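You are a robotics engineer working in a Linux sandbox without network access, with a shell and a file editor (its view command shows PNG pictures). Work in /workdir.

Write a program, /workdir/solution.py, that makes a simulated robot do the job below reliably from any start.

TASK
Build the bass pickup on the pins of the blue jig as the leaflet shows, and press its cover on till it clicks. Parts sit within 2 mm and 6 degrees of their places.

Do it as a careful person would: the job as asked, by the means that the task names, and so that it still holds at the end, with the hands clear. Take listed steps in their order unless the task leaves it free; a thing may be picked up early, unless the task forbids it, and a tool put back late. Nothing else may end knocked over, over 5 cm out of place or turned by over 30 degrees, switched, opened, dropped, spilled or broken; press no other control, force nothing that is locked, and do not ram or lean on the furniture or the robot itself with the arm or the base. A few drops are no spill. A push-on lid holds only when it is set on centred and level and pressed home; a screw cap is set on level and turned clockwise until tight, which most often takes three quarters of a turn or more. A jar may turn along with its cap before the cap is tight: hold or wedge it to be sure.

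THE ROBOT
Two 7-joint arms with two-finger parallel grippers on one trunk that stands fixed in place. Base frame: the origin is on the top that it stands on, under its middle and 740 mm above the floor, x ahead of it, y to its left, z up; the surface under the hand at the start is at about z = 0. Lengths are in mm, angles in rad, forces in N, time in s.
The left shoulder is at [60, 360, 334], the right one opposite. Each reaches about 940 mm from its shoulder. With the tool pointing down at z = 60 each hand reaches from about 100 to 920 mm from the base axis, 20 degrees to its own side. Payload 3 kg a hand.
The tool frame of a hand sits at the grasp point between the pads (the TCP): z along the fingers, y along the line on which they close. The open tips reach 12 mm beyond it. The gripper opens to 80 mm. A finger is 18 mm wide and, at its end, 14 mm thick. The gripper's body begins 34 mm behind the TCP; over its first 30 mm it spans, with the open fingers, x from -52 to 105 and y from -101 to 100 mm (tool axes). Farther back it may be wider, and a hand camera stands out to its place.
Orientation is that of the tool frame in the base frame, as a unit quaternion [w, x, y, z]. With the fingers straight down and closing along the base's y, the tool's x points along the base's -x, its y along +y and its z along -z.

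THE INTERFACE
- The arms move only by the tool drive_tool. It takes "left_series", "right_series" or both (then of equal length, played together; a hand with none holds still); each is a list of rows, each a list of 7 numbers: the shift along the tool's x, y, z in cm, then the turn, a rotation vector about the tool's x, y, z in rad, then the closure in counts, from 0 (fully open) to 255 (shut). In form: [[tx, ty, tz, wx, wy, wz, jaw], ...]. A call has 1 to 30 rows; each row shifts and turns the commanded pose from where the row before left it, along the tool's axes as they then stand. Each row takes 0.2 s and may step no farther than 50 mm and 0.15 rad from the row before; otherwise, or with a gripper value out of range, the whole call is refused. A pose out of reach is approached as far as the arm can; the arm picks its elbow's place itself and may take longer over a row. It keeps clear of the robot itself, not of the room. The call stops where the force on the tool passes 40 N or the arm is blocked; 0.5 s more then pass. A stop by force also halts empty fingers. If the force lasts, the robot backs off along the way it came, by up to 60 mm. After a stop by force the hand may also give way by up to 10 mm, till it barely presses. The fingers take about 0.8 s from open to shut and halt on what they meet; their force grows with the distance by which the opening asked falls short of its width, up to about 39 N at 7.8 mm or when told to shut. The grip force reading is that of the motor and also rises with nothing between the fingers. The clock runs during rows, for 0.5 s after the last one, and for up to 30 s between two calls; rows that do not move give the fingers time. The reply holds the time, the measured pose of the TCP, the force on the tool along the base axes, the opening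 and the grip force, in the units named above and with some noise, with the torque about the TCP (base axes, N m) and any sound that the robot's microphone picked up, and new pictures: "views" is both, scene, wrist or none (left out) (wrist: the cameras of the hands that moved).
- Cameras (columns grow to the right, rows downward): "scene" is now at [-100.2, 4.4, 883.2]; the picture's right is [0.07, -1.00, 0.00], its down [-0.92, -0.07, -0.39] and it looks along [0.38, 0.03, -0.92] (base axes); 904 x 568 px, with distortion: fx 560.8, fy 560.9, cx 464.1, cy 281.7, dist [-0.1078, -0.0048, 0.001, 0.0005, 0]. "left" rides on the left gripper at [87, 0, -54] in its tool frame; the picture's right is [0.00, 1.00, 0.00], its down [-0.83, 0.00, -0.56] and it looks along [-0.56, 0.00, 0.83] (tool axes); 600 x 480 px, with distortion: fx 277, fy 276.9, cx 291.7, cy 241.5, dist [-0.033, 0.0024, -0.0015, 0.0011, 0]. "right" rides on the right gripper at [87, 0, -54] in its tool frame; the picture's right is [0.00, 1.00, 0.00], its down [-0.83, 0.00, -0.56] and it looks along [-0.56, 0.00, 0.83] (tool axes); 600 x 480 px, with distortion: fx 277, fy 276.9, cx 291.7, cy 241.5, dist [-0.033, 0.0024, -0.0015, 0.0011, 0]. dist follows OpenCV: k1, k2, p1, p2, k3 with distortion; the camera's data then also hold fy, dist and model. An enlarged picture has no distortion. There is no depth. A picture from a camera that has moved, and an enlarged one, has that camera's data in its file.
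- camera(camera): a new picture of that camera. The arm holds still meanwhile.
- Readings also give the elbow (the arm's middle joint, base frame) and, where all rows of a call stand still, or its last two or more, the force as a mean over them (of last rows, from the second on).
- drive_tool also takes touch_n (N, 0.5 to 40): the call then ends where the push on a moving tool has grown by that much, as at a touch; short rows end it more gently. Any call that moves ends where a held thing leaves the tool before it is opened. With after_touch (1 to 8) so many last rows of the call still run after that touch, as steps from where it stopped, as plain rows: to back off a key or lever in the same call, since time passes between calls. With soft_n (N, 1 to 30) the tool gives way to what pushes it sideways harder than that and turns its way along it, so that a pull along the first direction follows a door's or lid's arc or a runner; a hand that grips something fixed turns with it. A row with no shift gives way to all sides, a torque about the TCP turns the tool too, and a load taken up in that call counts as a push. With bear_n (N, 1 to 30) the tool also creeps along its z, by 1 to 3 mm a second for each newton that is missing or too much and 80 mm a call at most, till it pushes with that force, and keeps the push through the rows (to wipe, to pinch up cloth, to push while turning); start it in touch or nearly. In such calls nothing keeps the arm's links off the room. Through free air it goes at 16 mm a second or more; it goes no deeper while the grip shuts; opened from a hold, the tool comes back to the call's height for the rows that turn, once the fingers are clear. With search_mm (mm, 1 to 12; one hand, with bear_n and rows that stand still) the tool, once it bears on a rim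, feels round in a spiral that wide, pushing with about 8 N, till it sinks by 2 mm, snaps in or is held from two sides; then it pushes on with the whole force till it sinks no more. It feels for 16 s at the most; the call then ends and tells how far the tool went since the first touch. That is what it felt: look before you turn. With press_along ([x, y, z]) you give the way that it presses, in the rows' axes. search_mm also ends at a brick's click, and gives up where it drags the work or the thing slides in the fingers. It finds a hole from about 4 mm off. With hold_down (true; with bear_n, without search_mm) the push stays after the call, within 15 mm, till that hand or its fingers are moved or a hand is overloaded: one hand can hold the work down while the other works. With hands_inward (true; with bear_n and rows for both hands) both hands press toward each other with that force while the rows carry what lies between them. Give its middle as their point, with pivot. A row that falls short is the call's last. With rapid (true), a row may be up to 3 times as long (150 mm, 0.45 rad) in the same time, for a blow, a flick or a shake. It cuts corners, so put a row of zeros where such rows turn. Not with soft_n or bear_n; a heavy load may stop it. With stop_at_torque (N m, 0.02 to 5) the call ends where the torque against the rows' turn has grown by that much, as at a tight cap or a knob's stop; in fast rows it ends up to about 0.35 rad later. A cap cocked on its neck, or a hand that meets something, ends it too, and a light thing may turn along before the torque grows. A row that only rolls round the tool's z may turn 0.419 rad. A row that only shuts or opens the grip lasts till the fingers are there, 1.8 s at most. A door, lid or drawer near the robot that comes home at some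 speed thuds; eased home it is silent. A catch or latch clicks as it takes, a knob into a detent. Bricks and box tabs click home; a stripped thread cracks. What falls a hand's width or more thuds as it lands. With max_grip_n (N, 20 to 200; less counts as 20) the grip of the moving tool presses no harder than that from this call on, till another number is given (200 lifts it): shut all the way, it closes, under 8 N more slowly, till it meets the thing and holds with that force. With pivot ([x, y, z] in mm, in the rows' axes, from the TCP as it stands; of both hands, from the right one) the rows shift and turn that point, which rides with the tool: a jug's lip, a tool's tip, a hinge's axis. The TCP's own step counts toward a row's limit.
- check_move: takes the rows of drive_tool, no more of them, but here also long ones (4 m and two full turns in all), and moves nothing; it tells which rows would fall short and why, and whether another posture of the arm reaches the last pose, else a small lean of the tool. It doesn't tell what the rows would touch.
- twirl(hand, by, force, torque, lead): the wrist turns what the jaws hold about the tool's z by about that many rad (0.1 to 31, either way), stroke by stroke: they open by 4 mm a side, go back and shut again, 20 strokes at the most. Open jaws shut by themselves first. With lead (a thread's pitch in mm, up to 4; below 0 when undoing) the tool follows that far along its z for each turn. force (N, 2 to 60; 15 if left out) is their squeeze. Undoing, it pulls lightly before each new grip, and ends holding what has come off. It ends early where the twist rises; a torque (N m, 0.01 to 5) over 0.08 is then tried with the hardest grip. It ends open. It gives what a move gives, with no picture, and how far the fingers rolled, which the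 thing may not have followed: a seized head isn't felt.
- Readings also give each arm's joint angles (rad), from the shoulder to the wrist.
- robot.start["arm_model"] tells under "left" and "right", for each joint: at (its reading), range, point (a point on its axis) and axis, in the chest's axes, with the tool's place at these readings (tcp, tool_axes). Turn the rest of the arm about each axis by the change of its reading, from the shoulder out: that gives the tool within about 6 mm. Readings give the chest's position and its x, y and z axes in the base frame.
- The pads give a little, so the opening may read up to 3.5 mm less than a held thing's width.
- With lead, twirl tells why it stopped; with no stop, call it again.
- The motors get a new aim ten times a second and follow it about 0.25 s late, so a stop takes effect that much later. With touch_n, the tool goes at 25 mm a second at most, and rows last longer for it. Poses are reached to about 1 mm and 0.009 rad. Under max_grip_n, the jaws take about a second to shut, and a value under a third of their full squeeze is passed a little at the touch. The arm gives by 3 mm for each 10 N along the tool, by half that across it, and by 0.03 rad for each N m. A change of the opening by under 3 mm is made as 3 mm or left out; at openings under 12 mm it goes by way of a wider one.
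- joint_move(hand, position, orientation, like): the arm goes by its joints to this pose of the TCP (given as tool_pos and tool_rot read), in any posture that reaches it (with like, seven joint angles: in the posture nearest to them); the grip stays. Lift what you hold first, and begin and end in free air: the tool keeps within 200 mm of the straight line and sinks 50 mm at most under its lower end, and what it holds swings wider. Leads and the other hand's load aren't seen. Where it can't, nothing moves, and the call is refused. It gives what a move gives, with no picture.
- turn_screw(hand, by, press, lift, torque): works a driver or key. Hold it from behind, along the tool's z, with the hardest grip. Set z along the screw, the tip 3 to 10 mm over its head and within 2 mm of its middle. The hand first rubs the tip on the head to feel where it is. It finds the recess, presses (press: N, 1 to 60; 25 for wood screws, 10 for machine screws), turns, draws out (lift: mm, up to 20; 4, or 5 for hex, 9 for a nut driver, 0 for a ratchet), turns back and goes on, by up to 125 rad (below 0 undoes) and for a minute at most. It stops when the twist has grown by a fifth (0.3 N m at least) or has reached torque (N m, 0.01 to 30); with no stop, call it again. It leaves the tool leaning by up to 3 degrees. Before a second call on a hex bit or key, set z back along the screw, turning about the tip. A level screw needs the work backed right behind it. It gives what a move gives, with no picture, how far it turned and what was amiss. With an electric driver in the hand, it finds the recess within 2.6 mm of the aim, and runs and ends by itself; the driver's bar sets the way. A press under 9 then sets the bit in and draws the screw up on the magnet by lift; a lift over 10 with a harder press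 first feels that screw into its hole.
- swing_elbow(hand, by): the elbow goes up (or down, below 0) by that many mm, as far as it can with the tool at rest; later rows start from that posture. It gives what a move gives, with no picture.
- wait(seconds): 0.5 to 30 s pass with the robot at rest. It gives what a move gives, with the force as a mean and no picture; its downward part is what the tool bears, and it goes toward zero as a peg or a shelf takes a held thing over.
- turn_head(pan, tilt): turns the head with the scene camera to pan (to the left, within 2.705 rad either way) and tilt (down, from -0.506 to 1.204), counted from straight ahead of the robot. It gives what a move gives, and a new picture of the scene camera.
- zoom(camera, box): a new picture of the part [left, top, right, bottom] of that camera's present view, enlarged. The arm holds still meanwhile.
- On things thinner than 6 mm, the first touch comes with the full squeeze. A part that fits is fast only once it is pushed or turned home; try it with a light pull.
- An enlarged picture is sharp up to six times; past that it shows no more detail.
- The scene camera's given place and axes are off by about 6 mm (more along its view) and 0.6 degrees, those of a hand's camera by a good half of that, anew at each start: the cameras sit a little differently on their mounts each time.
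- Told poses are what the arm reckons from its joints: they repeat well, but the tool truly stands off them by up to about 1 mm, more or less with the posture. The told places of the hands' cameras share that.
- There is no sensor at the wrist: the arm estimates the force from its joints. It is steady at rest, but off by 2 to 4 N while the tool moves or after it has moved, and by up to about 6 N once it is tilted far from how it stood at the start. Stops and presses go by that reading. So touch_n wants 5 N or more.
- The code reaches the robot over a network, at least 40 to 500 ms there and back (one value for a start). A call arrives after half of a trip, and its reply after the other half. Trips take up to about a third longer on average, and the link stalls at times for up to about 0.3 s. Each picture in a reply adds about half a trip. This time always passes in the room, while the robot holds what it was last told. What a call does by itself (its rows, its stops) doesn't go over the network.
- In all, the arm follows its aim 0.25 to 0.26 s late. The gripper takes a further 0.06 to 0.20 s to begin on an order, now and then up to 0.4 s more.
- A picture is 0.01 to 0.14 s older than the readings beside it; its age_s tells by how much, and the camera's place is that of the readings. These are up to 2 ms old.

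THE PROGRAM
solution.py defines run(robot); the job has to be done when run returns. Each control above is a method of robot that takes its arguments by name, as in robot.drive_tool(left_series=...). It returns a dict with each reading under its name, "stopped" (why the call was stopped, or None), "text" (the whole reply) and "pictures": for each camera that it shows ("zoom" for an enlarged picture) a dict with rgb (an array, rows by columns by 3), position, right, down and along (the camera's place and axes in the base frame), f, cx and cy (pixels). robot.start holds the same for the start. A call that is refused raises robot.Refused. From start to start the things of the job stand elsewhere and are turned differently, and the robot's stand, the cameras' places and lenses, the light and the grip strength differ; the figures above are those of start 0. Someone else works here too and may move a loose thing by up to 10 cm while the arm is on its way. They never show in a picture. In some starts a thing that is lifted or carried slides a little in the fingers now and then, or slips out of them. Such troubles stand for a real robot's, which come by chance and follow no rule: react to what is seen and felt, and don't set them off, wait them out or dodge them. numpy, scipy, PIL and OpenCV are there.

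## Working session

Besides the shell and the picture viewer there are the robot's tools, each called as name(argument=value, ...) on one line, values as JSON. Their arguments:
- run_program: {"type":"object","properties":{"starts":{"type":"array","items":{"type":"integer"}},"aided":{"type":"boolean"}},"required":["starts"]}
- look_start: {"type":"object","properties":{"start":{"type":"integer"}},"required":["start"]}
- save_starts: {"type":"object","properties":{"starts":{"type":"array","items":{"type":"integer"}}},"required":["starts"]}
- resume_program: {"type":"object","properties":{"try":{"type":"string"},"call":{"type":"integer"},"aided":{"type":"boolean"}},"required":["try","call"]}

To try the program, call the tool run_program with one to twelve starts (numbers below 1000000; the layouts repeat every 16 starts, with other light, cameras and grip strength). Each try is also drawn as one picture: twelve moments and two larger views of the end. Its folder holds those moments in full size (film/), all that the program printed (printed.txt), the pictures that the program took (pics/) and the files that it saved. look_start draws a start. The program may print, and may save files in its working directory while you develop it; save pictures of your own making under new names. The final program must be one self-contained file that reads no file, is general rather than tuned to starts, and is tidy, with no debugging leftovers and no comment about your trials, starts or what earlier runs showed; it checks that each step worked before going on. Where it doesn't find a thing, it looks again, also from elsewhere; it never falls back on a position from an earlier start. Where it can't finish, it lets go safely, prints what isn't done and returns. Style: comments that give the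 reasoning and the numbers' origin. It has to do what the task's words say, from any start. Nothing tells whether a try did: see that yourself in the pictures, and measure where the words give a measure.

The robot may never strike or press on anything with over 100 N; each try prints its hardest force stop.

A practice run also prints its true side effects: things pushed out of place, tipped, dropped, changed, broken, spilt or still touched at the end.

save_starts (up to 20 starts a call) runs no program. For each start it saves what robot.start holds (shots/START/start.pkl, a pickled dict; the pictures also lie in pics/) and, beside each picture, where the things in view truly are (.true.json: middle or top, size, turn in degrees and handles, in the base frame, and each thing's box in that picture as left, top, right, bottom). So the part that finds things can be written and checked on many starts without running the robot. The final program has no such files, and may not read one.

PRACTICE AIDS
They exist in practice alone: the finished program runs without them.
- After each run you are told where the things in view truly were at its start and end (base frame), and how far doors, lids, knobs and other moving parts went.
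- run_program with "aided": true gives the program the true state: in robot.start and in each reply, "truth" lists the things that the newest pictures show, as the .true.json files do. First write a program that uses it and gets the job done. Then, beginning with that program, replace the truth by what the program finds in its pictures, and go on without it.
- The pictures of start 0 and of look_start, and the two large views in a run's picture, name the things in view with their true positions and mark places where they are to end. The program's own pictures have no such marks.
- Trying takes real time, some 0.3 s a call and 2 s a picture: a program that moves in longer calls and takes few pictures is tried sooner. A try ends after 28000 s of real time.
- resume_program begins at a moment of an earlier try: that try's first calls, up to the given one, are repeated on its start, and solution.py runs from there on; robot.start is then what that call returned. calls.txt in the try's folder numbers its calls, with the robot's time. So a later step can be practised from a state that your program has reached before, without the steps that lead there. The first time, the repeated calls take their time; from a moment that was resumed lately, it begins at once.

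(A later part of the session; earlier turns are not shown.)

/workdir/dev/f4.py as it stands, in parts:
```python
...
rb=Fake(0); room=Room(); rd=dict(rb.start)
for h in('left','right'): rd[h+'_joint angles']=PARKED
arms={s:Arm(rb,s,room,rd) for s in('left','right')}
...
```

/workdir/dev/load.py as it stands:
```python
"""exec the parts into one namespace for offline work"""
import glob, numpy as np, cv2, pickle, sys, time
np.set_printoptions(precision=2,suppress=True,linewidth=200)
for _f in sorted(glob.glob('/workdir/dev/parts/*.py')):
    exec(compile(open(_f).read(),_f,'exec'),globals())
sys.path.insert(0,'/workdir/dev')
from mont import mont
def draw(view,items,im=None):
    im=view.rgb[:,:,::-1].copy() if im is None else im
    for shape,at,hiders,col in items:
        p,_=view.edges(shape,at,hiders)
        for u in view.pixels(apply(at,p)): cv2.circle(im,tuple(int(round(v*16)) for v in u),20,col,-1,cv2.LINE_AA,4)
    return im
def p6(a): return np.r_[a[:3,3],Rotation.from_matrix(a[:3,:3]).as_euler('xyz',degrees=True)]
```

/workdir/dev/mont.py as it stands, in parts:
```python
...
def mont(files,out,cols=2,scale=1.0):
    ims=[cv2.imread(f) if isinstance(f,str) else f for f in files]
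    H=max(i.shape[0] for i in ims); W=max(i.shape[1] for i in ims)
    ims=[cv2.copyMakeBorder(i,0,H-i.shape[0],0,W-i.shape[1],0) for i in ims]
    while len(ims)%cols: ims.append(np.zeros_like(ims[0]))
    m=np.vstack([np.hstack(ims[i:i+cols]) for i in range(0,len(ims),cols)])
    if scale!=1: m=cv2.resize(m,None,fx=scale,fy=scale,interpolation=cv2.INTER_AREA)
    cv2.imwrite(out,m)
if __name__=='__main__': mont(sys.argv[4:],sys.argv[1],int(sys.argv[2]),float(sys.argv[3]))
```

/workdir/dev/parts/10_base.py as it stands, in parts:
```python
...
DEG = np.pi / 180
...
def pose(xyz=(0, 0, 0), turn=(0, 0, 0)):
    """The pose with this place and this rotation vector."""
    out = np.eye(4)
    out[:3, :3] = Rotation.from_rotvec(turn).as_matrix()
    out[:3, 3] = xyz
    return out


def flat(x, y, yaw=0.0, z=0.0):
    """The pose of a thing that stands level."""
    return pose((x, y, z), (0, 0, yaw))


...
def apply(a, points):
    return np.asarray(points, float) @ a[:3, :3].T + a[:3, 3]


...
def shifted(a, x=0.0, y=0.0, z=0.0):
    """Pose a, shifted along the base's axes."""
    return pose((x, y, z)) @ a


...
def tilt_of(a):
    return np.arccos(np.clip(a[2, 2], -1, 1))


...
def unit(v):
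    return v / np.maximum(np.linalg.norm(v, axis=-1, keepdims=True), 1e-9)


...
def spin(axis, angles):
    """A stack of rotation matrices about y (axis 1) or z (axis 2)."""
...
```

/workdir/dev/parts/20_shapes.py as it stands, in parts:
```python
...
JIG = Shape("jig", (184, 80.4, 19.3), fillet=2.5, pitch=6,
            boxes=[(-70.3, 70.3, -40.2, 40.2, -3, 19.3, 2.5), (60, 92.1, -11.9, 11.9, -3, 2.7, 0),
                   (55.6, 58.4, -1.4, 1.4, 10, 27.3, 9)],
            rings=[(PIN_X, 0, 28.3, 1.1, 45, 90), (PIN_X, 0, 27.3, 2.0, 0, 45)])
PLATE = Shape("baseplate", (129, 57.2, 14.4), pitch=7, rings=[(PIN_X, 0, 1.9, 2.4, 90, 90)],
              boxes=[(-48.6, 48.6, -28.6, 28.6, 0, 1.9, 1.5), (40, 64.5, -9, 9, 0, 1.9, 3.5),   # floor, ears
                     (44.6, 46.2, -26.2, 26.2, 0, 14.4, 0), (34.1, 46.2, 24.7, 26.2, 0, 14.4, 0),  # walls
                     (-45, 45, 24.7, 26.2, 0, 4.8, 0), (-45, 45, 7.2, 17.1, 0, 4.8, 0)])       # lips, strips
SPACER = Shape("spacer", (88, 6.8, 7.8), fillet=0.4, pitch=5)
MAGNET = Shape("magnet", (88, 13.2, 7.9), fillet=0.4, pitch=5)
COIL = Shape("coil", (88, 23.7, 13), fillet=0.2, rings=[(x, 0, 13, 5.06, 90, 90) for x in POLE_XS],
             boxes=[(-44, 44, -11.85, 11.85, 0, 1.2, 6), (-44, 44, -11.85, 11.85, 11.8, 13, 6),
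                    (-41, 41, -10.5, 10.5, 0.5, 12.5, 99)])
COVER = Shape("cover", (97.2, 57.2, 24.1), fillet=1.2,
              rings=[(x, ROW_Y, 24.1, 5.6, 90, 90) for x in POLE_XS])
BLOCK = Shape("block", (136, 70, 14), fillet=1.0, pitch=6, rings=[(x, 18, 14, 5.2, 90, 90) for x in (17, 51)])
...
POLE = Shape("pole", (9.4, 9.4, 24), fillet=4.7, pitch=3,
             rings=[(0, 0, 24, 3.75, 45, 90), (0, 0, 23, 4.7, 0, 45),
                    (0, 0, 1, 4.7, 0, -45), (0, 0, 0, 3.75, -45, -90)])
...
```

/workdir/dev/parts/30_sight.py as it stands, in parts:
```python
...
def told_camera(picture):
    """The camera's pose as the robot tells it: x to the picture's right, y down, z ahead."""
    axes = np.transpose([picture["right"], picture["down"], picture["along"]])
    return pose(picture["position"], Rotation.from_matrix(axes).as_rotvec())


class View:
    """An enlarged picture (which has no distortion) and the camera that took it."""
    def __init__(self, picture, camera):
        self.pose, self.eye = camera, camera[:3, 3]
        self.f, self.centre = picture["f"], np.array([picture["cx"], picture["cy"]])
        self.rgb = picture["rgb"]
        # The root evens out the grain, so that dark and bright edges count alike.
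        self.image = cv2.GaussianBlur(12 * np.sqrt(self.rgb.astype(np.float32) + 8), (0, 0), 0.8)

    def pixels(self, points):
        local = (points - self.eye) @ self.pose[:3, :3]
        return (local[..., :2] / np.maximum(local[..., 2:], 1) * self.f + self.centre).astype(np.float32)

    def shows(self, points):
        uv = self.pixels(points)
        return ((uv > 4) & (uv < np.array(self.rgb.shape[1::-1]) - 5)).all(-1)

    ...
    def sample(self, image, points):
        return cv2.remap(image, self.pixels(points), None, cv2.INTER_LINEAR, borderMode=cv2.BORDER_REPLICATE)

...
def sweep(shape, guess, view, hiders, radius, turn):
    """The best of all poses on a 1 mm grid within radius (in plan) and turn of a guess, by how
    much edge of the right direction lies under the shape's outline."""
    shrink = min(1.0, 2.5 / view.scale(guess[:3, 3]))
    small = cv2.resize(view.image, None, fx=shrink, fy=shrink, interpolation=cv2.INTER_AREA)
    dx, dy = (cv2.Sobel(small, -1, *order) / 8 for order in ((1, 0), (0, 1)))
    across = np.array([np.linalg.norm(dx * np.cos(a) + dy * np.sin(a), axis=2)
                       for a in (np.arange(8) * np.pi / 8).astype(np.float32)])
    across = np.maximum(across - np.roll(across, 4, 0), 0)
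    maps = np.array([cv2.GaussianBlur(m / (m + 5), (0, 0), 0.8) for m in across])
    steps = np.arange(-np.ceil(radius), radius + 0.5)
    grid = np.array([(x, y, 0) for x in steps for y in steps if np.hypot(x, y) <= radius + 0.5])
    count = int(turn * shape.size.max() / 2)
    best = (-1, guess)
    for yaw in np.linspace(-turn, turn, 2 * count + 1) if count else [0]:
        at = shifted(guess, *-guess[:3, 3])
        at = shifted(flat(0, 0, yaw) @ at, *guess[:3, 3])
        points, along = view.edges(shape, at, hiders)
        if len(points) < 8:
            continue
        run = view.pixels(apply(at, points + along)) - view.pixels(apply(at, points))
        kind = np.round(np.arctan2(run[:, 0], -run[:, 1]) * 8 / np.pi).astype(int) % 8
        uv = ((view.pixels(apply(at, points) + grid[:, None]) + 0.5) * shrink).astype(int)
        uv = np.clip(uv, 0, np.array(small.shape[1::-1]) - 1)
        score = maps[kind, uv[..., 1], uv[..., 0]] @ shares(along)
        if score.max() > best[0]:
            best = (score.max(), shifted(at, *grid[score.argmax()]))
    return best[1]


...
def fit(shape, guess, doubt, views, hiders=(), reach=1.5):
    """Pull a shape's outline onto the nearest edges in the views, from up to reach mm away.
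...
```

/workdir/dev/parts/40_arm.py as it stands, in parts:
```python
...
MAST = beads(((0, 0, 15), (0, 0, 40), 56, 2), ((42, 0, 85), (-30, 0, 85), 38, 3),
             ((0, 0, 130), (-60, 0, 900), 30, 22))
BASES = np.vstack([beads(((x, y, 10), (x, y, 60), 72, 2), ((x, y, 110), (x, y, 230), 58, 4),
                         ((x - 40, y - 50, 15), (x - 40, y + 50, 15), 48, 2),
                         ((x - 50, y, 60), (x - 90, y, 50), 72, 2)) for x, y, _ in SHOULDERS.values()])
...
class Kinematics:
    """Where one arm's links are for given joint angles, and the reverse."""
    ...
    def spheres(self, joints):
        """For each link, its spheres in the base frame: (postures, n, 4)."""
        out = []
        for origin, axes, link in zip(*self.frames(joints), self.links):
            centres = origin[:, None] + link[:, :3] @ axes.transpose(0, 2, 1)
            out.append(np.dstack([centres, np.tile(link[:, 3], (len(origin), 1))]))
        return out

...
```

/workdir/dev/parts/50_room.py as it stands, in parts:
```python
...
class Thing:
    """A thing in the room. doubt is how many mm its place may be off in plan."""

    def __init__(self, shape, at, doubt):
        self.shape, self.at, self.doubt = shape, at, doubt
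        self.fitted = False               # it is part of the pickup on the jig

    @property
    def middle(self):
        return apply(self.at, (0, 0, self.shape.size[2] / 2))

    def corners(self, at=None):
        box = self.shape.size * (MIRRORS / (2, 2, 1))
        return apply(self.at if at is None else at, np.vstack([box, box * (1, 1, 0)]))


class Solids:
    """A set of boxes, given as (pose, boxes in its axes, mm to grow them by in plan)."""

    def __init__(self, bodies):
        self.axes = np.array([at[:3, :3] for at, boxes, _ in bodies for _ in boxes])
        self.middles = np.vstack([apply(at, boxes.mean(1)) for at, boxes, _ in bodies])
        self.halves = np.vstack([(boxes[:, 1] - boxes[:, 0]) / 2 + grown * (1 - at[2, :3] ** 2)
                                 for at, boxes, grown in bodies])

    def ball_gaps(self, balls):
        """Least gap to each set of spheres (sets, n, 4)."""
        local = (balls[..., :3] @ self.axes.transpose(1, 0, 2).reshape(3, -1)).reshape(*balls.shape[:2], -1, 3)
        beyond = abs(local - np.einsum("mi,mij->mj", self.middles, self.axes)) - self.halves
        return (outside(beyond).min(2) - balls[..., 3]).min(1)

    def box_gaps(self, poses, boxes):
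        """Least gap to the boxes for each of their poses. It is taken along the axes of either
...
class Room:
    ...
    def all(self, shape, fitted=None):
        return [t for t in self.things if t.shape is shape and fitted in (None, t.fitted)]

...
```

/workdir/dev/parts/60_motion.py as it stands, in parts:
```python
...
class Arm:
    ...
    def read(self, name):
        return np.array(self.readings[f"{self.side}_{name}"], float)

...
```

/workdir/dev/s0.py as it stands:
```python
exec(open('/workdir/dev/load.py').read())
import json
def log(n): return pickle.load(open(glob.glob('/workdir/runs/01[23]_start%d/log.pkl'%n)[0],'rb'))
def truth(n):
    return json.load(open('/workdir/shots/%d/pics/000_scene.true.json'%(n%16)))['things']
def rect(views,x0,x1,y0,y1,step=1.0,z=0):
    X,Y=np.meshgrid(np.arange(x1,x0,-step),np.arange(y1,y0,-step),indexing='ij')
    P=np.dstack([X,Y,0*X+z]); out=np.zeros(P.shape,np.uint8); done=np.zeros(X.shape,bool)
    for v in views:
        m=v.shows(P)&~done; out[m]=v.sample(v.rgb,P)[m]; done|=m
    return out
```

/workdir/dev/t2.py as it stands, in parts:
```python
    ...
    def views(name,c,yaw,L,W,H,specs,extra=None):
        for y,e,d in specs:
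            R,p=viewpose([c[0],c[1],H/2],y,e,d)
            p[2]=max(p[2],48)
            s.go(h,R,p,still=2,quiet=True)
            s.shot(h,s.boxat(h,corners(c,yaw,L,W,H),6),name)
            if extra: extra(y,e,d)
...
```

View /workdir/pics/m.png

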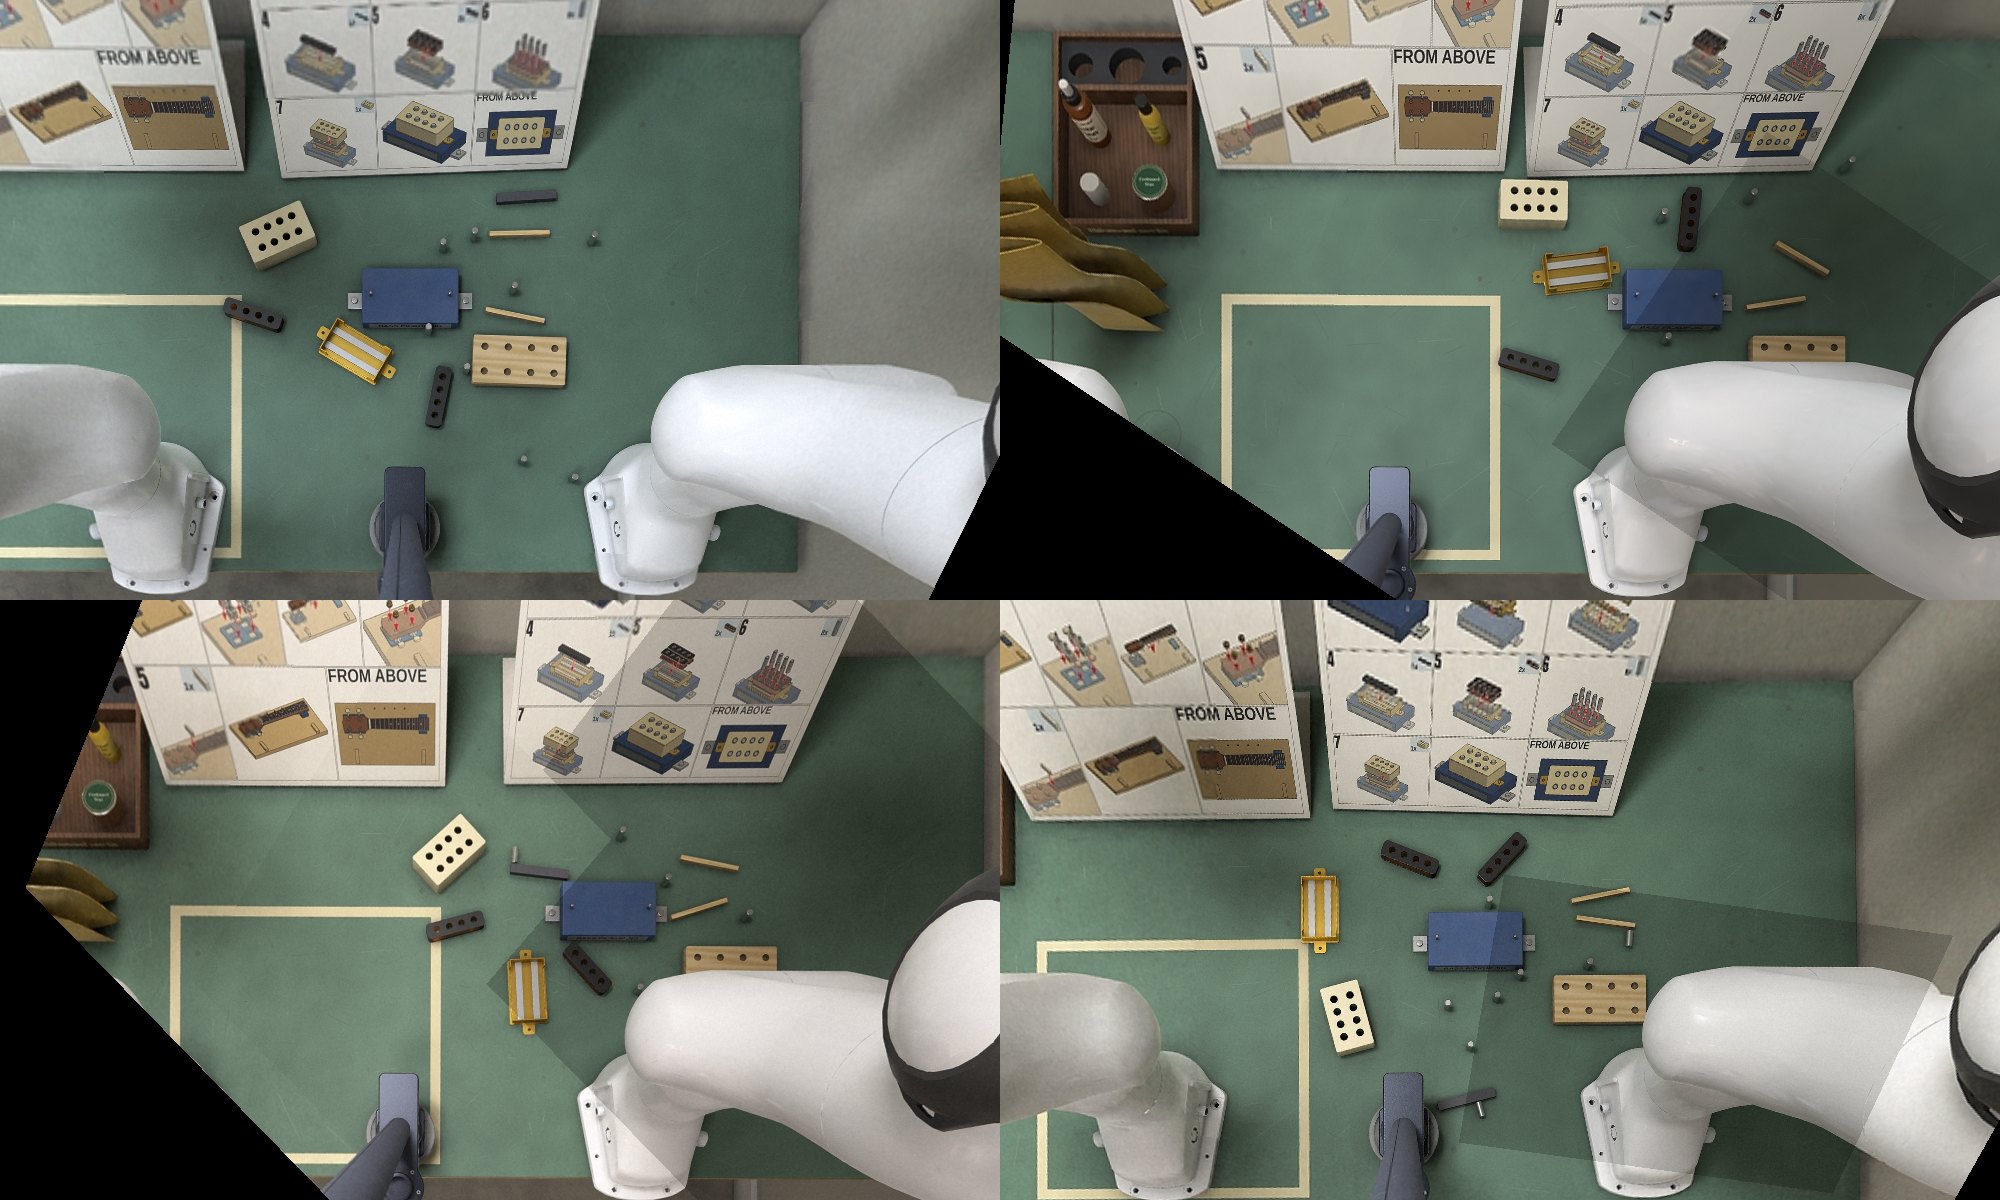

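```bash
cd /workdir && cat > dev/s2.py <<'E'
exec(open('/workdir/dev/s0.py').read())
NAMES={'brass baseplate':PLATE,'ceramic bar magnet':MAGNET,'maple spacer':SPACER,'wound coil':COIL,'steel pole piece':POLE,'cream pickup cover':COVER,'pole block':BLOCK}
rows={}
crops=[]
for n in range(16,32):
    L=log(n); vs=[View(p,told_camera(p)) for p in L['tiles']]
    T=[t for t in truth(n) if t['name'] in NAMES]
    offs=[]
    for t in sorted(T,key=lambda t:t['name']=='steel pole piece'):
        sh=NAMES[t['name']]; g=flat(*t['centre'][:2],t['yaw']*DEG)
        if t['tilt']: continue
        if sh is POLE: g=shifted(g,*np.median(offs,0))
        for v in vs:
            if v.shows(apply(g,np.array([(60,60,0),(-60,60,0),(60,-60,0),(-60,-60,0)])*(.4 if sh is POLE else 1))).all():
                at,s=fit(sh,sweep(sh,g,v,[],6 if sh is POLE else 20,0 if sh is POLE else 2*DEG),(3,3,.3,.1,.1,2),[v],[],1.0)
                if s<.6: print(n,sh.name,'low %.2f'%s,t['centre']); break
                if sh is not POLE: offs.append((at-g)[:2,3])
                im=v.rgb.astype(float)+1; lg=np.log(im); gr=(lg[...,1]-np.maximum(lg[...,0],lg[...,2]))>.08
                ring=apply(at,np.array([[(r*np.cos(a),r*np.sin(a),0) for a in np.arange(60)/60*6.28] for r in (50,60,70,80)]))
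                c=v.sample(lg.astype(np.float32),ring).reshape(-1,3); ok=(c[:,1]-np.maximum(c[:,0],c[:,2]))>.08
                tab=np.median(c[ok],0)
                if sh is POLE: P=np.array([[(x,y,24) for x in(-1.5,0,1.5) for y in(-1.5,0,1.5)]])
                elif sh is PLATE: P=np.array([[(x,0,2) for x in range(-35,35,3)]])
                else: P=np.array([[(x,sh.size[1]*.36*(sh is COIL),sh.size[2]) for x in range(-35,35,3)]])
                col=np.median(v.sample(lg.astype(np.float32),apply(at,P)).reshape(-1,3),0)-tab
                rows.setdefault(sh.name,[]).append([col[1],col[0]-col[1],col[2]-col[1],s]); rows.setdefault('table',[]).append([tab[1],tab[0]-tab[1],tab[2]-tab[1],0])
                break
    print(n,'off',np.median(offs,0),np.std(offs,0))
for k,r in rows.items():
    r=np.array(r); print(k,len(r)); print(np.percentile(r,[0,10,50,90,100],axis=0).T)
E
time python3 dev/s2.py
```

```text
16 off [ 8.66 -8.16] [1.45 1.78]
17 off [ 2.62 -7.41] [1.83 1.51]
18 off [ 2.33 -3.34] [0.67 0.35]
19 off [-10.41  11.89] [0.73 1.74]
20 off [4.49 6.54] [0.21 1.2 ]
21 off [-8.68  7.06] [1.24 1.65]
22 magnet low 0.02 [159.0, -475.0, 4.0]
22 pole low 0.15 [217.0, -733.0, 12.0]
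22 pole low 0.09 [216.0, -697.0, 12.0]
22 pole low 0.00 [149.0, -413.0, 12.0]
22 pole low 0.18 [239.0, -434.0, 12.0]
22 off [6.14 5.36] [1.48 1.66]
23 off [ 12.74 -12.08] [1.13 0.52]
24 spacer low 0.49 [459.0, -272.0, 4.0]
24 cover low 0.55 [474.0, 37.0, 12.0]
24 pole low 0.12 [275.0, -118.0, 12.0]
24 pole low 0.28 [343.0, -232.0, 12.0]
24 pole low 0.36 [222.0, -121.0, 12.0]
24 pole low 0.11 [408.0, -173.0, 12.0]
24 pole low 0.25 [339.0, -346.0, 12.0]
24 pole low 0.39 [294.0, -157.0, 12.0]
24 pole low 0.15 [185.0, -152.0, 12.0]
24 off [7.71 7.34] [3.9 6.3]
25 off [-5.97  0.33] [3.26 1.44]
26 off [ 0.92 10.61] [3.01 2.31]
27 off [-3.31 -5.01] [1.15 1.06]
28 block low 0.42 [252.0, -492.0, 7.0]
28 off [-10.77  -1.12] [1.51 1.69]
29 off [-6.38 -2.04] [1.52 1.03]
30 off [-3.61  4.88] [2.16 1.19]
31 off [ 9.7  -1.31] [1.56 0.93]
magnet 13
[[-0.39 -0.39 -0.35 -0.34 -0.32]
 [ 0.2   0.21  0.21  0.23  0.23]
 [ 0.18  0.18  0.19  0.2   0.2 ]
 [ 0.77  0.78  0.89  0.96  0.97]]
table 203
[[ 4.07  4.48  4.64  4.85  5.  ]
 [-0.3  -0.28 -0.22 -0.19 -0.16]
 [-0.2  -0.18 -0.15 -0.12 -0.11]
 [ 0.    0.    0.    0.    0.  ]]
coil 29
[[-0.89 -0.87 -0.68 -0.49 -0.23]
 [ 0.19  0.2   0.22  0.24  0.26]
 [ 0.11  0.11  0.13  0.15  0.15]
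 [ 0.65  0.87  0.98  1.    1.  ]]
spacer 27
[[ 0.39  0.42  0.44  0.49  0.5 ]
 [ 0.36  0.38  0.38  0.4   0.43]
 [-0.23 -0.22 -0.2  -0.18 -0.17]
 [ 0.73  0.79  0.92  0.98  1.  ]]
cover 14
[[ 0.59  0.61  0.68  0.73  0.74]
 [ 0.19  0.24  0.27  0.28  0.29]
 [-0.07 -0.05 -0.04 -0.01  0.05]
 [ 0.78  0.81  0.91  0.96  0.98]]
pole 104
[[-0.    0.1   0.25  0.55  0.77]
 [ 0.18  0.21  0.23  0.25  0.27]
 [ 0.07  0.09  0.1   0.13  0.17]
 [ 0.64  0.68  0.82  0.89  0.92]]
baseplate 14
[[-0.06  0.23  0.56  0.75  0.78]
 [ 0.22  0.23  0.32  0.42  0.46]
 [-0.77 -0.74 -0.62 -0.23 -0.04]
 [ 0.63  0.83  0.88  0.91  0.92]]
block 2
[[ 0.48  0.48  0.48  0.49  0.49]
 [ 0.36  0.36  0.37  0.37  0.38]
 [-0.19 -0.19 -0.19 -0.19 -0.19]
 [ 0.92  0.92  0.96  0.99  1.  ]]
real	0m53.786s
user	0m50.370s
sys	0m3.476s
```

```bash
cd /workdir && cat > dev/s3.py <<'E'
exec(open('/workdir/dev/s0.py').read())
# tones in hand-camera pictures of run 011
L=pickle.load(open('runs/011_start0/log.pkl','rb'))
ims=[]
for i,e in enumerate(L):
    print(i,e['tag'],round(e['pic']['f']),e['pose'][:3,3],end=' | ')
sel=[0,1,3,4,5,9,10,13,14,16,17,18]
mont(['runs/011_start0/v%03d.jpg'%i for i in sel],'pics/m.png',4,.8)
E
python3 dev/s3.py
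```

```text
0 pick baseplate 602 [203.88 -37.2  113.19] | 1 hover baseplate 386 [ 343.17 -131.43  105.42] | 2 seated baseplate 456 [ 342.32 -129.31  122.64] | 3 pick spacer 682 [ 442.39 -254.79  112.43] | 4 hover spacer 444 [363.98 -92.15 111.73] | 5 seated spacer 496 [364.3  -95.07 128.84] | 6 pick coil 663 [292.81 140.37 115.44] | 7 hover coil 433 [355.78 -94.1  113.9 ] | 8 seated coil 501 [355.68 -94.42 130.97] | 9 pick coil 672 [282.7  -62.71 118.96] | 10 hover coil 438 [331.08 -94.38 125.71] | 11 seated coil 529 [332.13 -94.38 143.53] | 12 pick pole 1517 [ 376.66 -132.17  125.74] | 13 hover pole 464 [348.83 -65.37 132.12] | 14 seated pole 624 [349.29 -69.3  150.89] | 15 pick pole 1517 [ 408.65 -183.93  126.02] | 16 hover pole 594 [349.73 -86.85 132.82] | 17 seated pole 710 [350.43 -89.34 150.8 ] | 18 pick pole 1516 [ 405.66 -357.8   125.9 ] | 19 hover pole 747 [ 349.63 -107.76  133.71] | 20 seated pole 810 [ 349.91 -110.75  152.68] | 21 pick pole 1607 [ 325.47 -239.37  125.56] | 22 hover pole 841 [ 349.88 -128.56  133.7 ] | 23 seated pole 898 [ 349.73 -130.24  153.39] | 24 pick pole 1626 [ 265.66 -171.46  126.72] | 25 hover pole 844 [ 333.15 -129.48  141.55] | 26 seated pole 904 [ 333.53 -132.1   159.54] | 27 pick pole 1517 [125.15 -88.41 125.74] | 28 hover pole 749 [ 332.14 -113.15  140.69] | 29 seated pole 800 [ 331.4  -109.    158.25] | 30 pick cover 564 [467.73 107.17 116.78] | 31 pick cover 566 [463.52 181.86 117.35] | 32 hover cover 383 [ 344.93 -101.66  129.65] | 33 seated cover 516 [342.14 -97.72 140.18] | 
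```

View /workdir/pics/m.png

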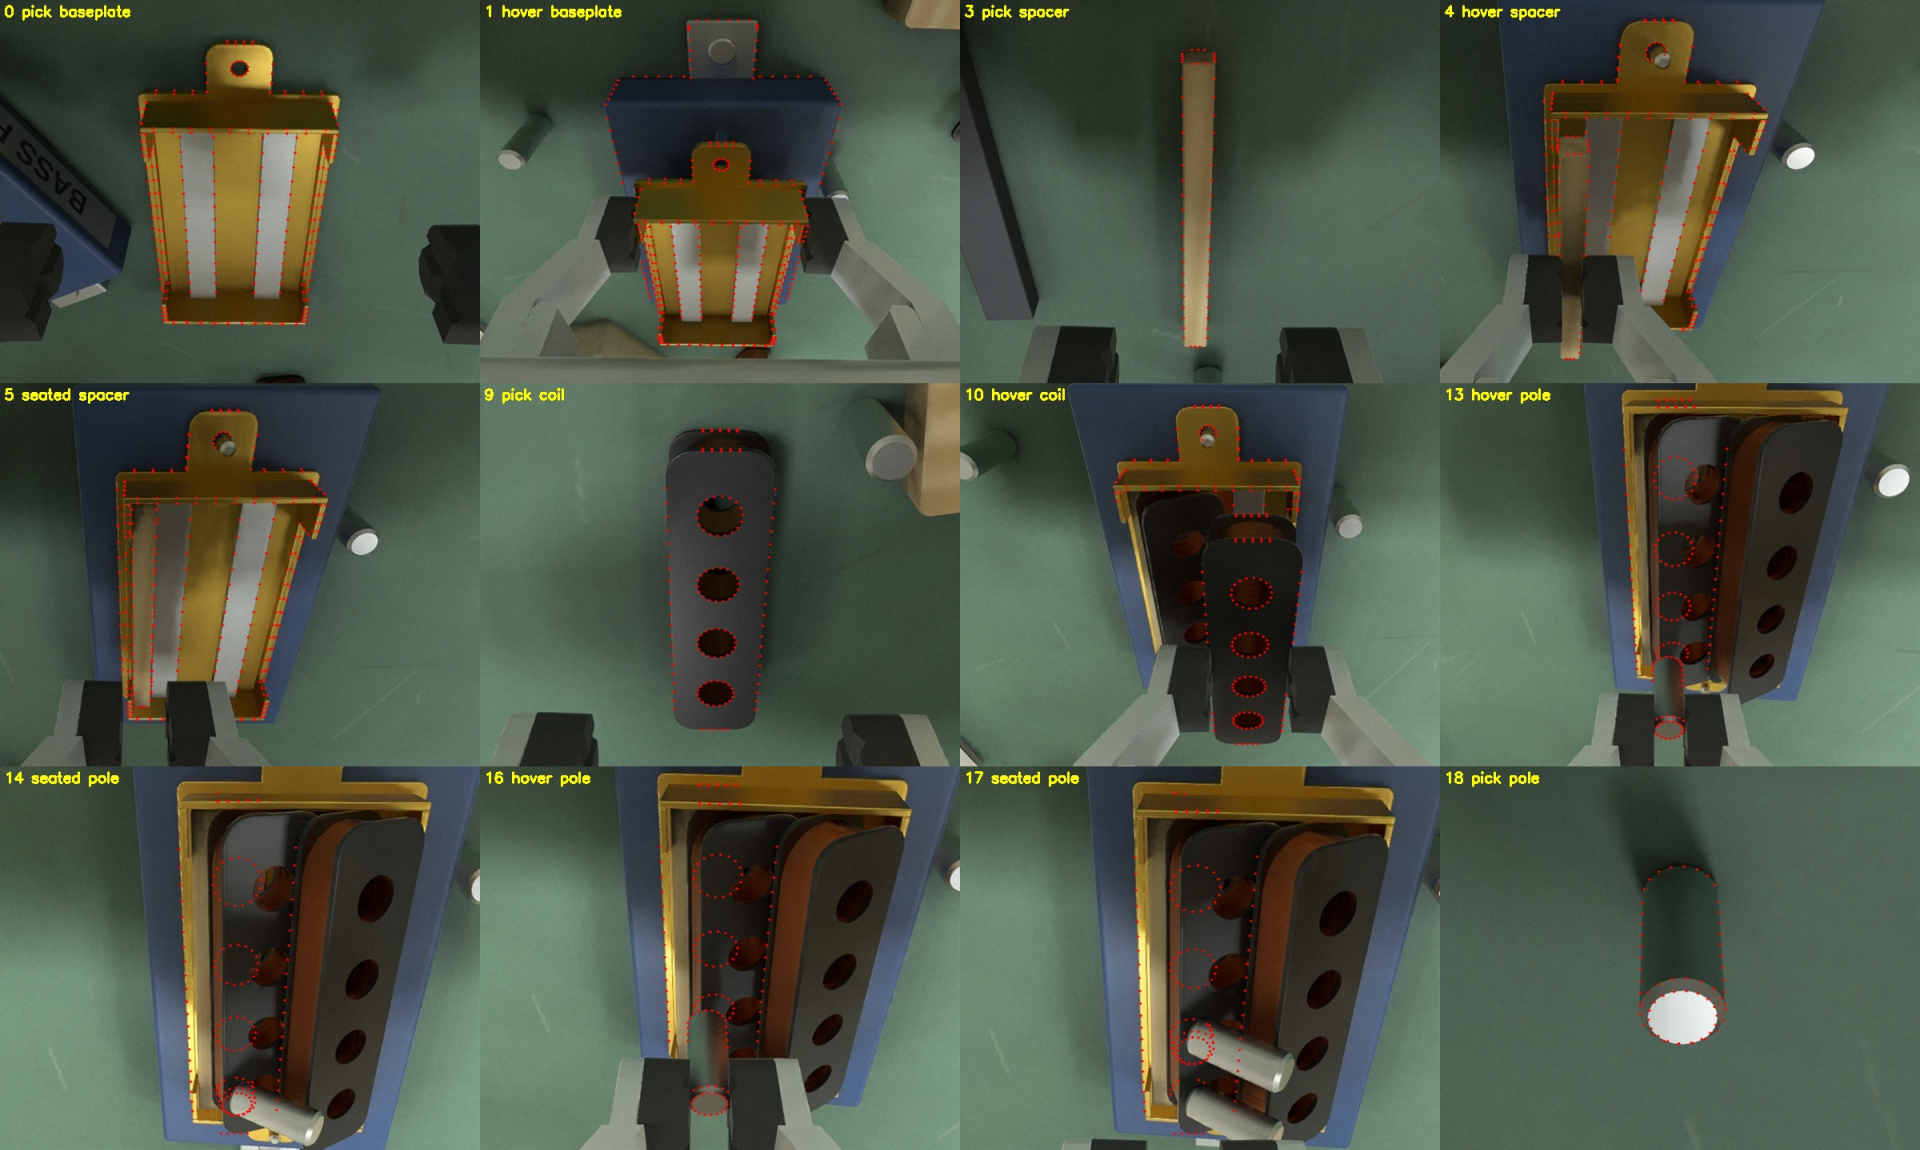

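```bash
cd /workdir && cat > dev/parts/55_survey.py <<'E'
# ---------------------------------------------------------------- finding things on the table
CELL = 1.5
LYING = pose((-12, 0, 4.7), (0, 90 * DEG, 0))     # a pole on its side, from the spot under its middle
# Tones are (mean, spread) of red cast, brightness and blue cast, as logs against the table's
# green. They were measured on each thing's top, and hold under any light and camera.
WOOD, DARK = ((0.38, 0.44, -0.2), (0.08, 0.35, 0.1)), ((0.22, -0.55, 0.16), (0.08, 0.45, 0.08))
STEEL = ((0.23, 0.45, 0.1), (0.07, 0.4, 0.07))
# What to look for, big things first: shape, its resting pose, its top (length, width, height), tone.
LOOKS = [(JIG, np.eye(4), (140, 80, 19), ((-0.1, -0.3, 0.65), (0.25, 0.6, 0.22))),
         (BLOCK, np.eye(4), BLOCK.size, WOOD),
         (COVER, np.eye(4), COVER.size, ((0.27, 0.68, -0.04), (0.07, 0.3, 0.08))),
         (PLATE, np.eye(4), (97, 57, 5), ((0.35, 0.3, -0.6), (0.15, 0.7, 0.3))),
         (COIL, np.eye(4), COIL.size, DARK), (MAGNET, np.eye(4), MAGNET.size, DARK),
         (SPACER, np.eye(4), SPACER.size, WOOD),
         (POLE, LYING, (22, 7, 8), STEEL), (POLE, np.eye(4), (7, 7, 24), STEEL)]


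class Map:
    """A part of the table from above, made from enlarged views of one camera. Each point is drawn
    where its sight line meets the table. spheres and hiders are the robot's parts in the way."""

    def __init__(self, views, low, high, spheres, hiders=()):
        self.views, self.eye, self.low, self.hiders = views, views[0].eye, np.array(low), list(hiders)
        self.places = np.dstack(np.meshgrid(*map(np.arange, low, high, (CELL, CELL)), 0, indexing="ij"))
        self.tones = np.zeros(self.places.shape, np.float32)
        self.seen = np.zeros(self.places.shape[:2], bool)
        for view in views:
            shown = view.shows(self.places)
            tones = np.log(view.sample(view.rgb, self.places) + np.float32(1))
            tones[..., ::2] -= tones[..., 1:2]
            green = shown & (tones[..., ::2].max(2) < -0.05)
            if green.sum() > 500:
                tones -= np.median(tones[green], axis=0)
                green &= abs(tones[..., ::2]).max(2) < 0.06
                weight, light = (cv2.blur(np.float32(a), (81, 81)) for a in (green, green * tones[..., 1]))
                tones[..., 1] -= light / (weight + 0.01)
                self.tones[shown & ~self.seen] = tones[shown & ~self.seen]
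                self.seen |= shown
        self.bare = self.seen & (abs(self.tones[..., ::2]).max(2) < 0.11)
        rays = np.float32(unit(self.places - self.eye))
        for *centre, radius in spheres - (*self.eye, 8):        # the spheres are 8 mm too fat
            self.seen &= rays @ np.float32(centre) < np.sqrt(max(np.dot(centre, centre) - radius ** 2, 0))
        self.seen |= self.bare
        self.open = self.seen.copy()      # seen, and not yet put down to a thing
        for at, boxes in hiders:
            self.cover(at, boxes)

    def cells(self, points):
        drawn = self.eye[:2] + (points - self.eye)[..., :2] * self.eye[2] / (self.eye[2] - points[..., 2:])
        return (drawn - self.low) / CELL

    def cover(self, at, boxes):
        """Close the cells that these boxes hide."""
        for box in boxes:
            corners = apply(at, list(itertools.product(*(box + ((-1.5,), (1.5,))).T)))
            if corners[:, 2].max() < self.eye[2] - 5:
                hull = cv2.convexHull(np.round(self.cells(corners)[:, ::-1]).astype(np.int32))
                cv2.fillConvexPoly(self.open.view(np.uint8), hull, 0)

    def candidates(self, top, tone):
        """Poses, best first, where a rectangle of that tone stands out from what is round it."""
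        like = np.exp(-0.5 * (((self.tones - tone[0]) / tone[1]) ** 2).sum(2) ** 2 / 3).astype(np.float32)
        like *= self.open
        scale = self.eye[2] / (self.eye[2] - top[2])
        half = np.array(top[:2]) / 2 * scale
        reach = int((np.hypot(*half) + 10) / CELL)
        grid = np.dstack(np.mgrid[-reach:reach + 1, -reach:reach + 1]) * CELL
        yaws = np.arange(0, np.pi, max(4 / half[0], 5 * DEG)) if top[0] > top[1] else [0]
        best, best_yaw = np.zeros_like(like), np.zeros_like(like)
        for yaw in yaws:
            beyond = abs(grid @ spin(2, yaw)[:2, :2]) - half
            rim = (beyond.max(2) > 3) & (beyond.max(2) < 8)
            inside, ends, sides = beyond.max(2) < 0, rim & (beyond[..., 1] < 0), rim & (beyond[..., 0] < 0)
            kernel = inside / inside.sum() - 0.5 * (ends / ends.sum() + sides / sides.sum())
            score = cv2.filter2D(like, -1, kernel, borderType=cv2.BORDER_CONSTANT)
            best_yaw[score > best] = yaw
            best = np.maximum(best, score)
        while best.max() > 0.15:
            cell = np.unravel_index(best.argmax(), best.shape)
            yield flat(*(self.eye + (self.places[cell] - self.eye) / scale)[:2], best_yaw[cell])
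            cv2.circle(best, (int(cell[1]), int(cell[0])), int((half.mean() + 5) / CELL), 0, -1)

    def find(self, counts, known):
        """Up to so many things of each shape, besides the known ones. Tones propose them, and
        their outlines have to bear that out."""
        found = []
        for thing in known:
            self.cover(thing.at, thing.shape.boxes)
        for shape, rest, top, tone in LOOKS:
            hiders = self.hiders + [(t.at, t.shape.boxes) for t in known + found]
            hits = []
            for spot in itertools.islice(self.candidates(top, tone), counts.get(shape, 0) and counts[shape] + 3):
                thing = Thing(shape, spot @ rest)
                view = max(self.views, key=lambda v: v.shows(thing.corners()).mean() * v.f ** 0.1)
                thing.measure(view, hiders, 4 if shape is POLE else 6)
                hits.append(thing)
            for thing in sorted(hits, key=lambda t: -t.support):
                if thing.support > 0.55 and not any(thing.overlaps(other) for other in known + found):
                    found.append(thing)
                    self.cover(thing.at, shape.boxes)
        found.sort(key=lambda t: -t.support)
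        return [t for shape, count in counts.items() for t in [t for t in found if t.shape is shape][:count]]
E
python3 - <<'E'
import re
p='/workdir/dev/parts/50_room.py'; s=open(p).read()
s=s.replace('''    def __init__(self, shape, at, doubt):
        self.shape, self.at, self.doubt = shape, at, doubt
        self.fitted = False               # it is part of the pickup on the jig
''','''    def __init__(self, shape, at, doubt=1.0):
        self.shape, self.at, self.doubt = shape, at, doubt
        self.support = 0.0                # how well its outline matched when it was last measured
        self.fitted = False               # it is part of the pickup on the jig
''')
s=s.replace('''        return apply(self.at if at is None else at, np.vstack([box, box * (1, 1, 0)]))
''','''        return apply(self.at if at is None else at, np.vstack([box, box * (1, 1, 0)]))

    def overlaps(self, other):
        return Solids([(other.at, other.shape.boxes, 0)]).box_gaps(self.at, self.shape.boxes)[0] < -3

    def measure(self, view, hiders, radius):
        """Look for it within radius, resting on the table as it does now. Whether it was found."""
        upright = abs(self.at[2, 2]) > 0.7
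        turn = 0 if self.shape is POLE and upright else 4 / self.shape.size.max() + 1 * DEG
        level = abs(self.at[2, :3]) > 0.7
        doubt = np.r_[np.where(level, 0.5, 3), np.where(level, turn / DEG + 0.01, 0.15)]
        guess = sweep(self.shape, self.at, view, hiders, radius, turn)
        at, self.support = fit(self.shape, guess, doubt, [view], hiders, 1.0)
        if self.support > 0.55:
            self.at = at
        return self.support > 0.55
''')
open(p,'w').write(s)
p='/workdir/dev/parts/30_sight.py'; s=open(p).read()
s=s.replace('''    shrink = min(1.0, 2.5 / view.scale(guess[:3, 3]))
    small = cv2.resize(view.image, None, fx=shrink, fy=shrink, interpolation=cv2.INTER_AREA)
    dx, dy = (cv2.Sobel(small, -1, *order) / 8 for order in ((1, 0), (0, 1)))
    across = np.array([np.linalg.norm(dx * np.cos(a) + dy * np.sin(a), axis=2)
                       for a in (np.arange(8) * np.pi / 8).astype(np.float32)])
    across = np.maximum(across - np.roll(across, 4, 0), 0)
    maps = np.array([cv2.GaussianBlur(m / (m + 5), (0, 0), 0.8) for m in across])
''','''    shrink = min(1.0, 2 ** (np.round(2 * np.log2(2.5 / view.scale(guess[:3, 3]))) / 2))
    maps = view.edge_maps(shrink)
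''').replace("np.array(small.shape[1::-1]) - 1","np.array(maps.shape[:0:-1]) - 1")
s=s.replace('''    def pixels(self, points):''','''    def edge_maps(self, shrink):
        """How clear an edge each pixel of the shrunk picture is on, for each of eight directions."""
        if shrink not in self.maps:
            small = cv2.resize(self.image, None, fx=shrink, fy=shrink, interpolation=cv2.INTER_AREA)
            dx, dy = (cv2.Sobel(small, -1, *order) / 8 for order in ((1, 0), (0, 1)))
            across = np.array([np.linalg.norm(dx * np.cos(a) + dy * np.sin(a), axis=2)
                               for a in (np.arange(8) * np.pi / 8).astype(np.float32)])
            across = np.maximum(across - np.roll(across, 4, 0), 0)
            self.maps[shrink] = np.array([cv2.GaussianBlur(m / (m + 5), (0, 0), 0.8) for m in across])
        return self.maps[shrink]

    def pixels(self, points):''').replace('''        self.rgb = picture["rgb"]
''','''        self.rgb, self.maps = picture["rgb"], {}
''')
open(p,'w').write(s)
E
cat > dev/s4.py <<'E'
exec(open('/workdir/dev/s0.py').read())
NAMES={'brass baseplate':PLATE,'ceramic bar magnet':MAGNET,'maple spacer':SPACER,'wound coil':COIL,'steel pole piece':POLE,'cream pickup cover':COVER,'pole block':BLOCK}
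COUNTS={JIG:1,BLOCK:1,COVER:1,PLATE:1,COIL:2,MAGNET:1,SPACER:2,POLE:12}
def make(n):
    L=log(n); vs=[View(p,told_camera(p)) for p in L['tiles']+[L['full']]]
    sp=np.vstack([MAST,BASES]+[np.hstack(Kinematics(s,L['rd']).spheres(np.array(L['rd'][s+'_joint angles'])))[0] for s in('left','right')])
    jy=[-7,-29,-47,-62,-131,-17,-422,-35,-92,-23,-11,22,-326,-128,-20,28][n%16]
    return Map(vs,(-20,jy-560),(640,jy+440),sp)
if __name__=='__main__':
  ims=[]
  for n in map(int,sys.argv[1:]):
    t0=time.time(); M=make(n); t1=time.time(); F=M.find(COUNTS,[]); t2=time.time()
    T=[t for t in truth(n) if t['name'] in NAMES]
    off=np.median([min((f.middle[:2]-t['centre'][:2] for t in T if NAMES[t['name']] is f.shape),key=np.linalg.norm) for f in F if f.shape not in(JIG,BLOCK,POLE)],0)
    msg=[]; used=set(); errs=[]
    for t in T:
        c=[f for f in F if f.shape is NAMES[t['name']] and np.hypot(*(f.middle[:2]-off-t['centre'][:2]))<10 and (tilt_of(f.at)>1)==(t['tilt']>45)]
        if c: used.add(c[0]); errs.append(np.hypot(*(c[0].middle[:2]-off-t['centre'][:2])))
        else: msg.append('MISS %s %s'%(t['name'],t['centre'][:2]))
    for f in F:
        if f not in used and f.shape not in(JIG,BLOCK): msg.append('EXTRA %s %s tilt %d %.2f'%(f.shape.name,(f.middle[:2]-off).round(),tilt_of(f.at)/DEG,f.support))
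    print(n,'t %.1f %.1f'%(t1-t0,t2-t1),'off',off,'maxerr %.1f'%max(errs),' '.join('%s%.0f'%(f.shape.name[0],f.support*100) for f in F),msg)
E
python3 dev/s4.py $(seq 16 31)
```

```text
16 t 0.8 7.6 off [-485.57  128.92] maxerr 0.0 m69 p83 p78 ['MISS brass baseplate [264.0, 72.0]', 'MISS maple spacer [318.0, -162.0]', 'MISS wound coil [197.0, -49.0]', 'MISS maple spacer [438.0, -168.0]', 'MISS wound coil [317.0, 224.0]', 'MISS steel pole piece [236.0, -90.0]', 'MISS steel pole piece [416.0, -55.0]', 'MISS steel pole piece [78.0, -246.0]', 'MISS steel pole piece [432.0, -101.0]', 'MISS steel pole piece [103.0, -172.0]', 'MISS steel pole piece [354.0, -158.0]', 'MISS steel pole piece [294.0, -34.0]', 'MISS steel pole piece [427.0, -274.0]', 'MISS cream pickup cover [430.0, 185.0]', 'EXTRA pole [ 567. -384.] tilt 0 0.83', 'EXTRA pole [ 593. -309.] tilt 0 0.78']
17 t 0.7 7.7 off [ 2.69 -5.44] maxerr 2.8 b80 c97 s91 s55 p91 p89 p87 p87 p61 p60 ['MISS brass baseplate [223.0, 66.0]', 'MISS ceramic bar magnet [445.0, 38.0]', 'MISS maple spacer [510.0, -105.0]', 'MISS wound coil [328.0, 192.0]', 'MISS steel pole piece [342.0, -160.0]', 'MISS steel pole piece [214.0, -51.0]', 'MISS steel pole piece [227.0, -90.0]', 'MISS steel pole piece [407.0, -65.0]', 'MISS cream pickup cover [462.0, 162.0]', 'EXTRA spacer [ 14. 241.] tilt 0 0.55', 'EXTRA pole [   2. -452.] tilt 90 0.61', 'EXTRA pole [-19. 287.] tilt 90 0.60']
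18 t 0.6 8.2 off [ 1.72 -3.27] maxerr 1.3 b88 c94 s100 s93 p85 p79 p78 p60 p58 p56 ['MISS brass baseplate [147.0, -77.0]', 'MISS ceramic bar magnet [360.0, 67.0]', 'MISS wound coil [240.0, 155.0]', 'MISS steel pole piece [221.0, 53.0]', 'MISS steel pole piece [353.0, -69.0]', 'MISS steel pole piece [420.0, -31.0]', 'MISS steel pole piece [384.0, -27.0]', 'MISS cream pickup cover [158.0, 166.0]', 'EXTRA pole [  -2. -455.] tilt 90 0.60', 'EXTRA pole [ 289. -144.] tilt 90 0.58', 'EXTRA pole [114. -70.] tilt 89 0.56']
19 t 0.5 7.8 off [-9.68 13.95] maxerr 2.4 b83 s97 s85 p89 p87 p74 p61 p56 ['MISS brass baseplate [170.0, 111.0]', 'MISS ceramic bar magnet [395.0, -127.0]', 'MISS wound coil [286.0, 117.0]', 'MISS wound coil [345.0, 11.0]', 'MISS steel pole piece [126.0, -32.0]', 'MISS steel pole piece [236.0, -95.0]', 'MISS steel pole piece [388.0, -25.0]', 'MISS steel pole piece [212.0, 29.0]', 'MISS steel pole piece [209.0, -61.0]', 'MISS cream pickup cover [394.0, 170.0]', 'EXTRA pole [ 288. -145.] tilt 90 0.61', 'EXTRA pole [ 632. -217.] tilt 89 0.56']
20 t 0.6 8.0 off [4.53 6.56] maxerr 2.7 b92 m97 s100 s88 p85 p82 p82 p76 p69 p68 p62 p60 p55 ['MISS brass baseplate [268.0, 78.0]', 'MISS wound coil [461.0, 147.0]', 'MISS wound coil [425.0, -76.0]', 'MISS steel pole piece [403.0, -162.0]', 'MISS steel pole piece [409.0, -15.0]', 'MISS steel pole piece [429.0, -197.0]', 'MISS cream pickup cover [257.0, -136.0]', 'EXTRA pole [  62. -168.] tilt 0 0.76', 'EXTRA pole [ 62. 286.] tilt 89 0.69', 'EXTRA pole [  -8. -681.] tilt 89 0.68', 'EXTRA pole [ 337. -195.] tilt 90 0.62', 'EXTRA pole [ 58. 274.] tilt 90 0.60', 'EXTRA pole [-24.  39.] tilt 0 0.55']
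21 t 0.5 7.8 off [-8.76  9.52] maxerr 2.8 b82 m86 s85 s82 p90 p80 p79 p79 p62 ['MISS brass baseplate [286.0, 204.0]', 'MISS wound coil [395.0, 207.0]', 'MISS wound coil [143.0, -42.0]', 'MISS steel pole piece [260.0, -22.0]', 'MISS steel pole piece [217.0, -7.0]', 'MISS steel pole piece [474.0, -57.0]', 'MISS steel pole piece [479.0, -85.0]', 'MISS cream pickup cover [442.0, 62.0]', 'EXTRA pole [339. -95.] tilt 90 0.62']
22 t 0.6 9.6 off [4.9  4.65] maxerr 4.3 j86 c89 c92 c91 s95 s94 p89 p80 p78 p70 p70 p70 p68 p64 p59 ['MISS brass baseplate [384.0, -269.0]', 'MISS ceramic bar magnet [159.0, -475.0]', 'MISS steel pole piece [217.0, -733.0]', 'MISS steel pole piece [216.0, -697.0]', 'MISS steel pole piece [149.0, -413.0]', 'MISS steel pole piece [239.0, -434.0]', 'EXTRA pole [ 402. -298.] tilt 89 0.70', 'EXTRA pole [ 370. -238.] tilt 90 0.70', 'EXTRA pole [ 378. -301.] tilt 89 0.68', 'EXTRA pole [ 395. -235.] tilt 90 0.64', 'EXTRA pole [611.   2.] tilt 0 0.59']
23 t 0.6 8.0 off [ 13.2  -12.16] maxerr 1.8 b92 c100 m96 s92 p84 p82 p79 p75 p64 ['MISS brass baseplate [226.0, 120.0]', 'MISS maple spacer [488.0, -123.0]', 'MISS wound coil [430.0, 19.0]', 'MISS steel pole piece [315.0, 118.0]', 'MISS steel pole piece [254.0, -78.0]', 'MISS steel pole piece [403.0, -71.0]', 'MISS steel pole piece [265.0, -20.0]', 'MISS cream pickup cover [371.0, 223.0]', 'EXTRA pole [  -3. -456.] tilt 90 0.64']Traceback (most recent call last):
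  File "/workdir/dev/s4.py", line 22, in <module>
    print(n,'t %.1f %.1f'%(t1-t0,t2-t1),'off',off,'maxerr %.1f'%max(errs),' '.join('%s%.0f'%(f.shape.name[0],f.support*100) for f in F),msg)
                                                                ~~~^^^^^^
ValueError: max() iterable argument is empty
```

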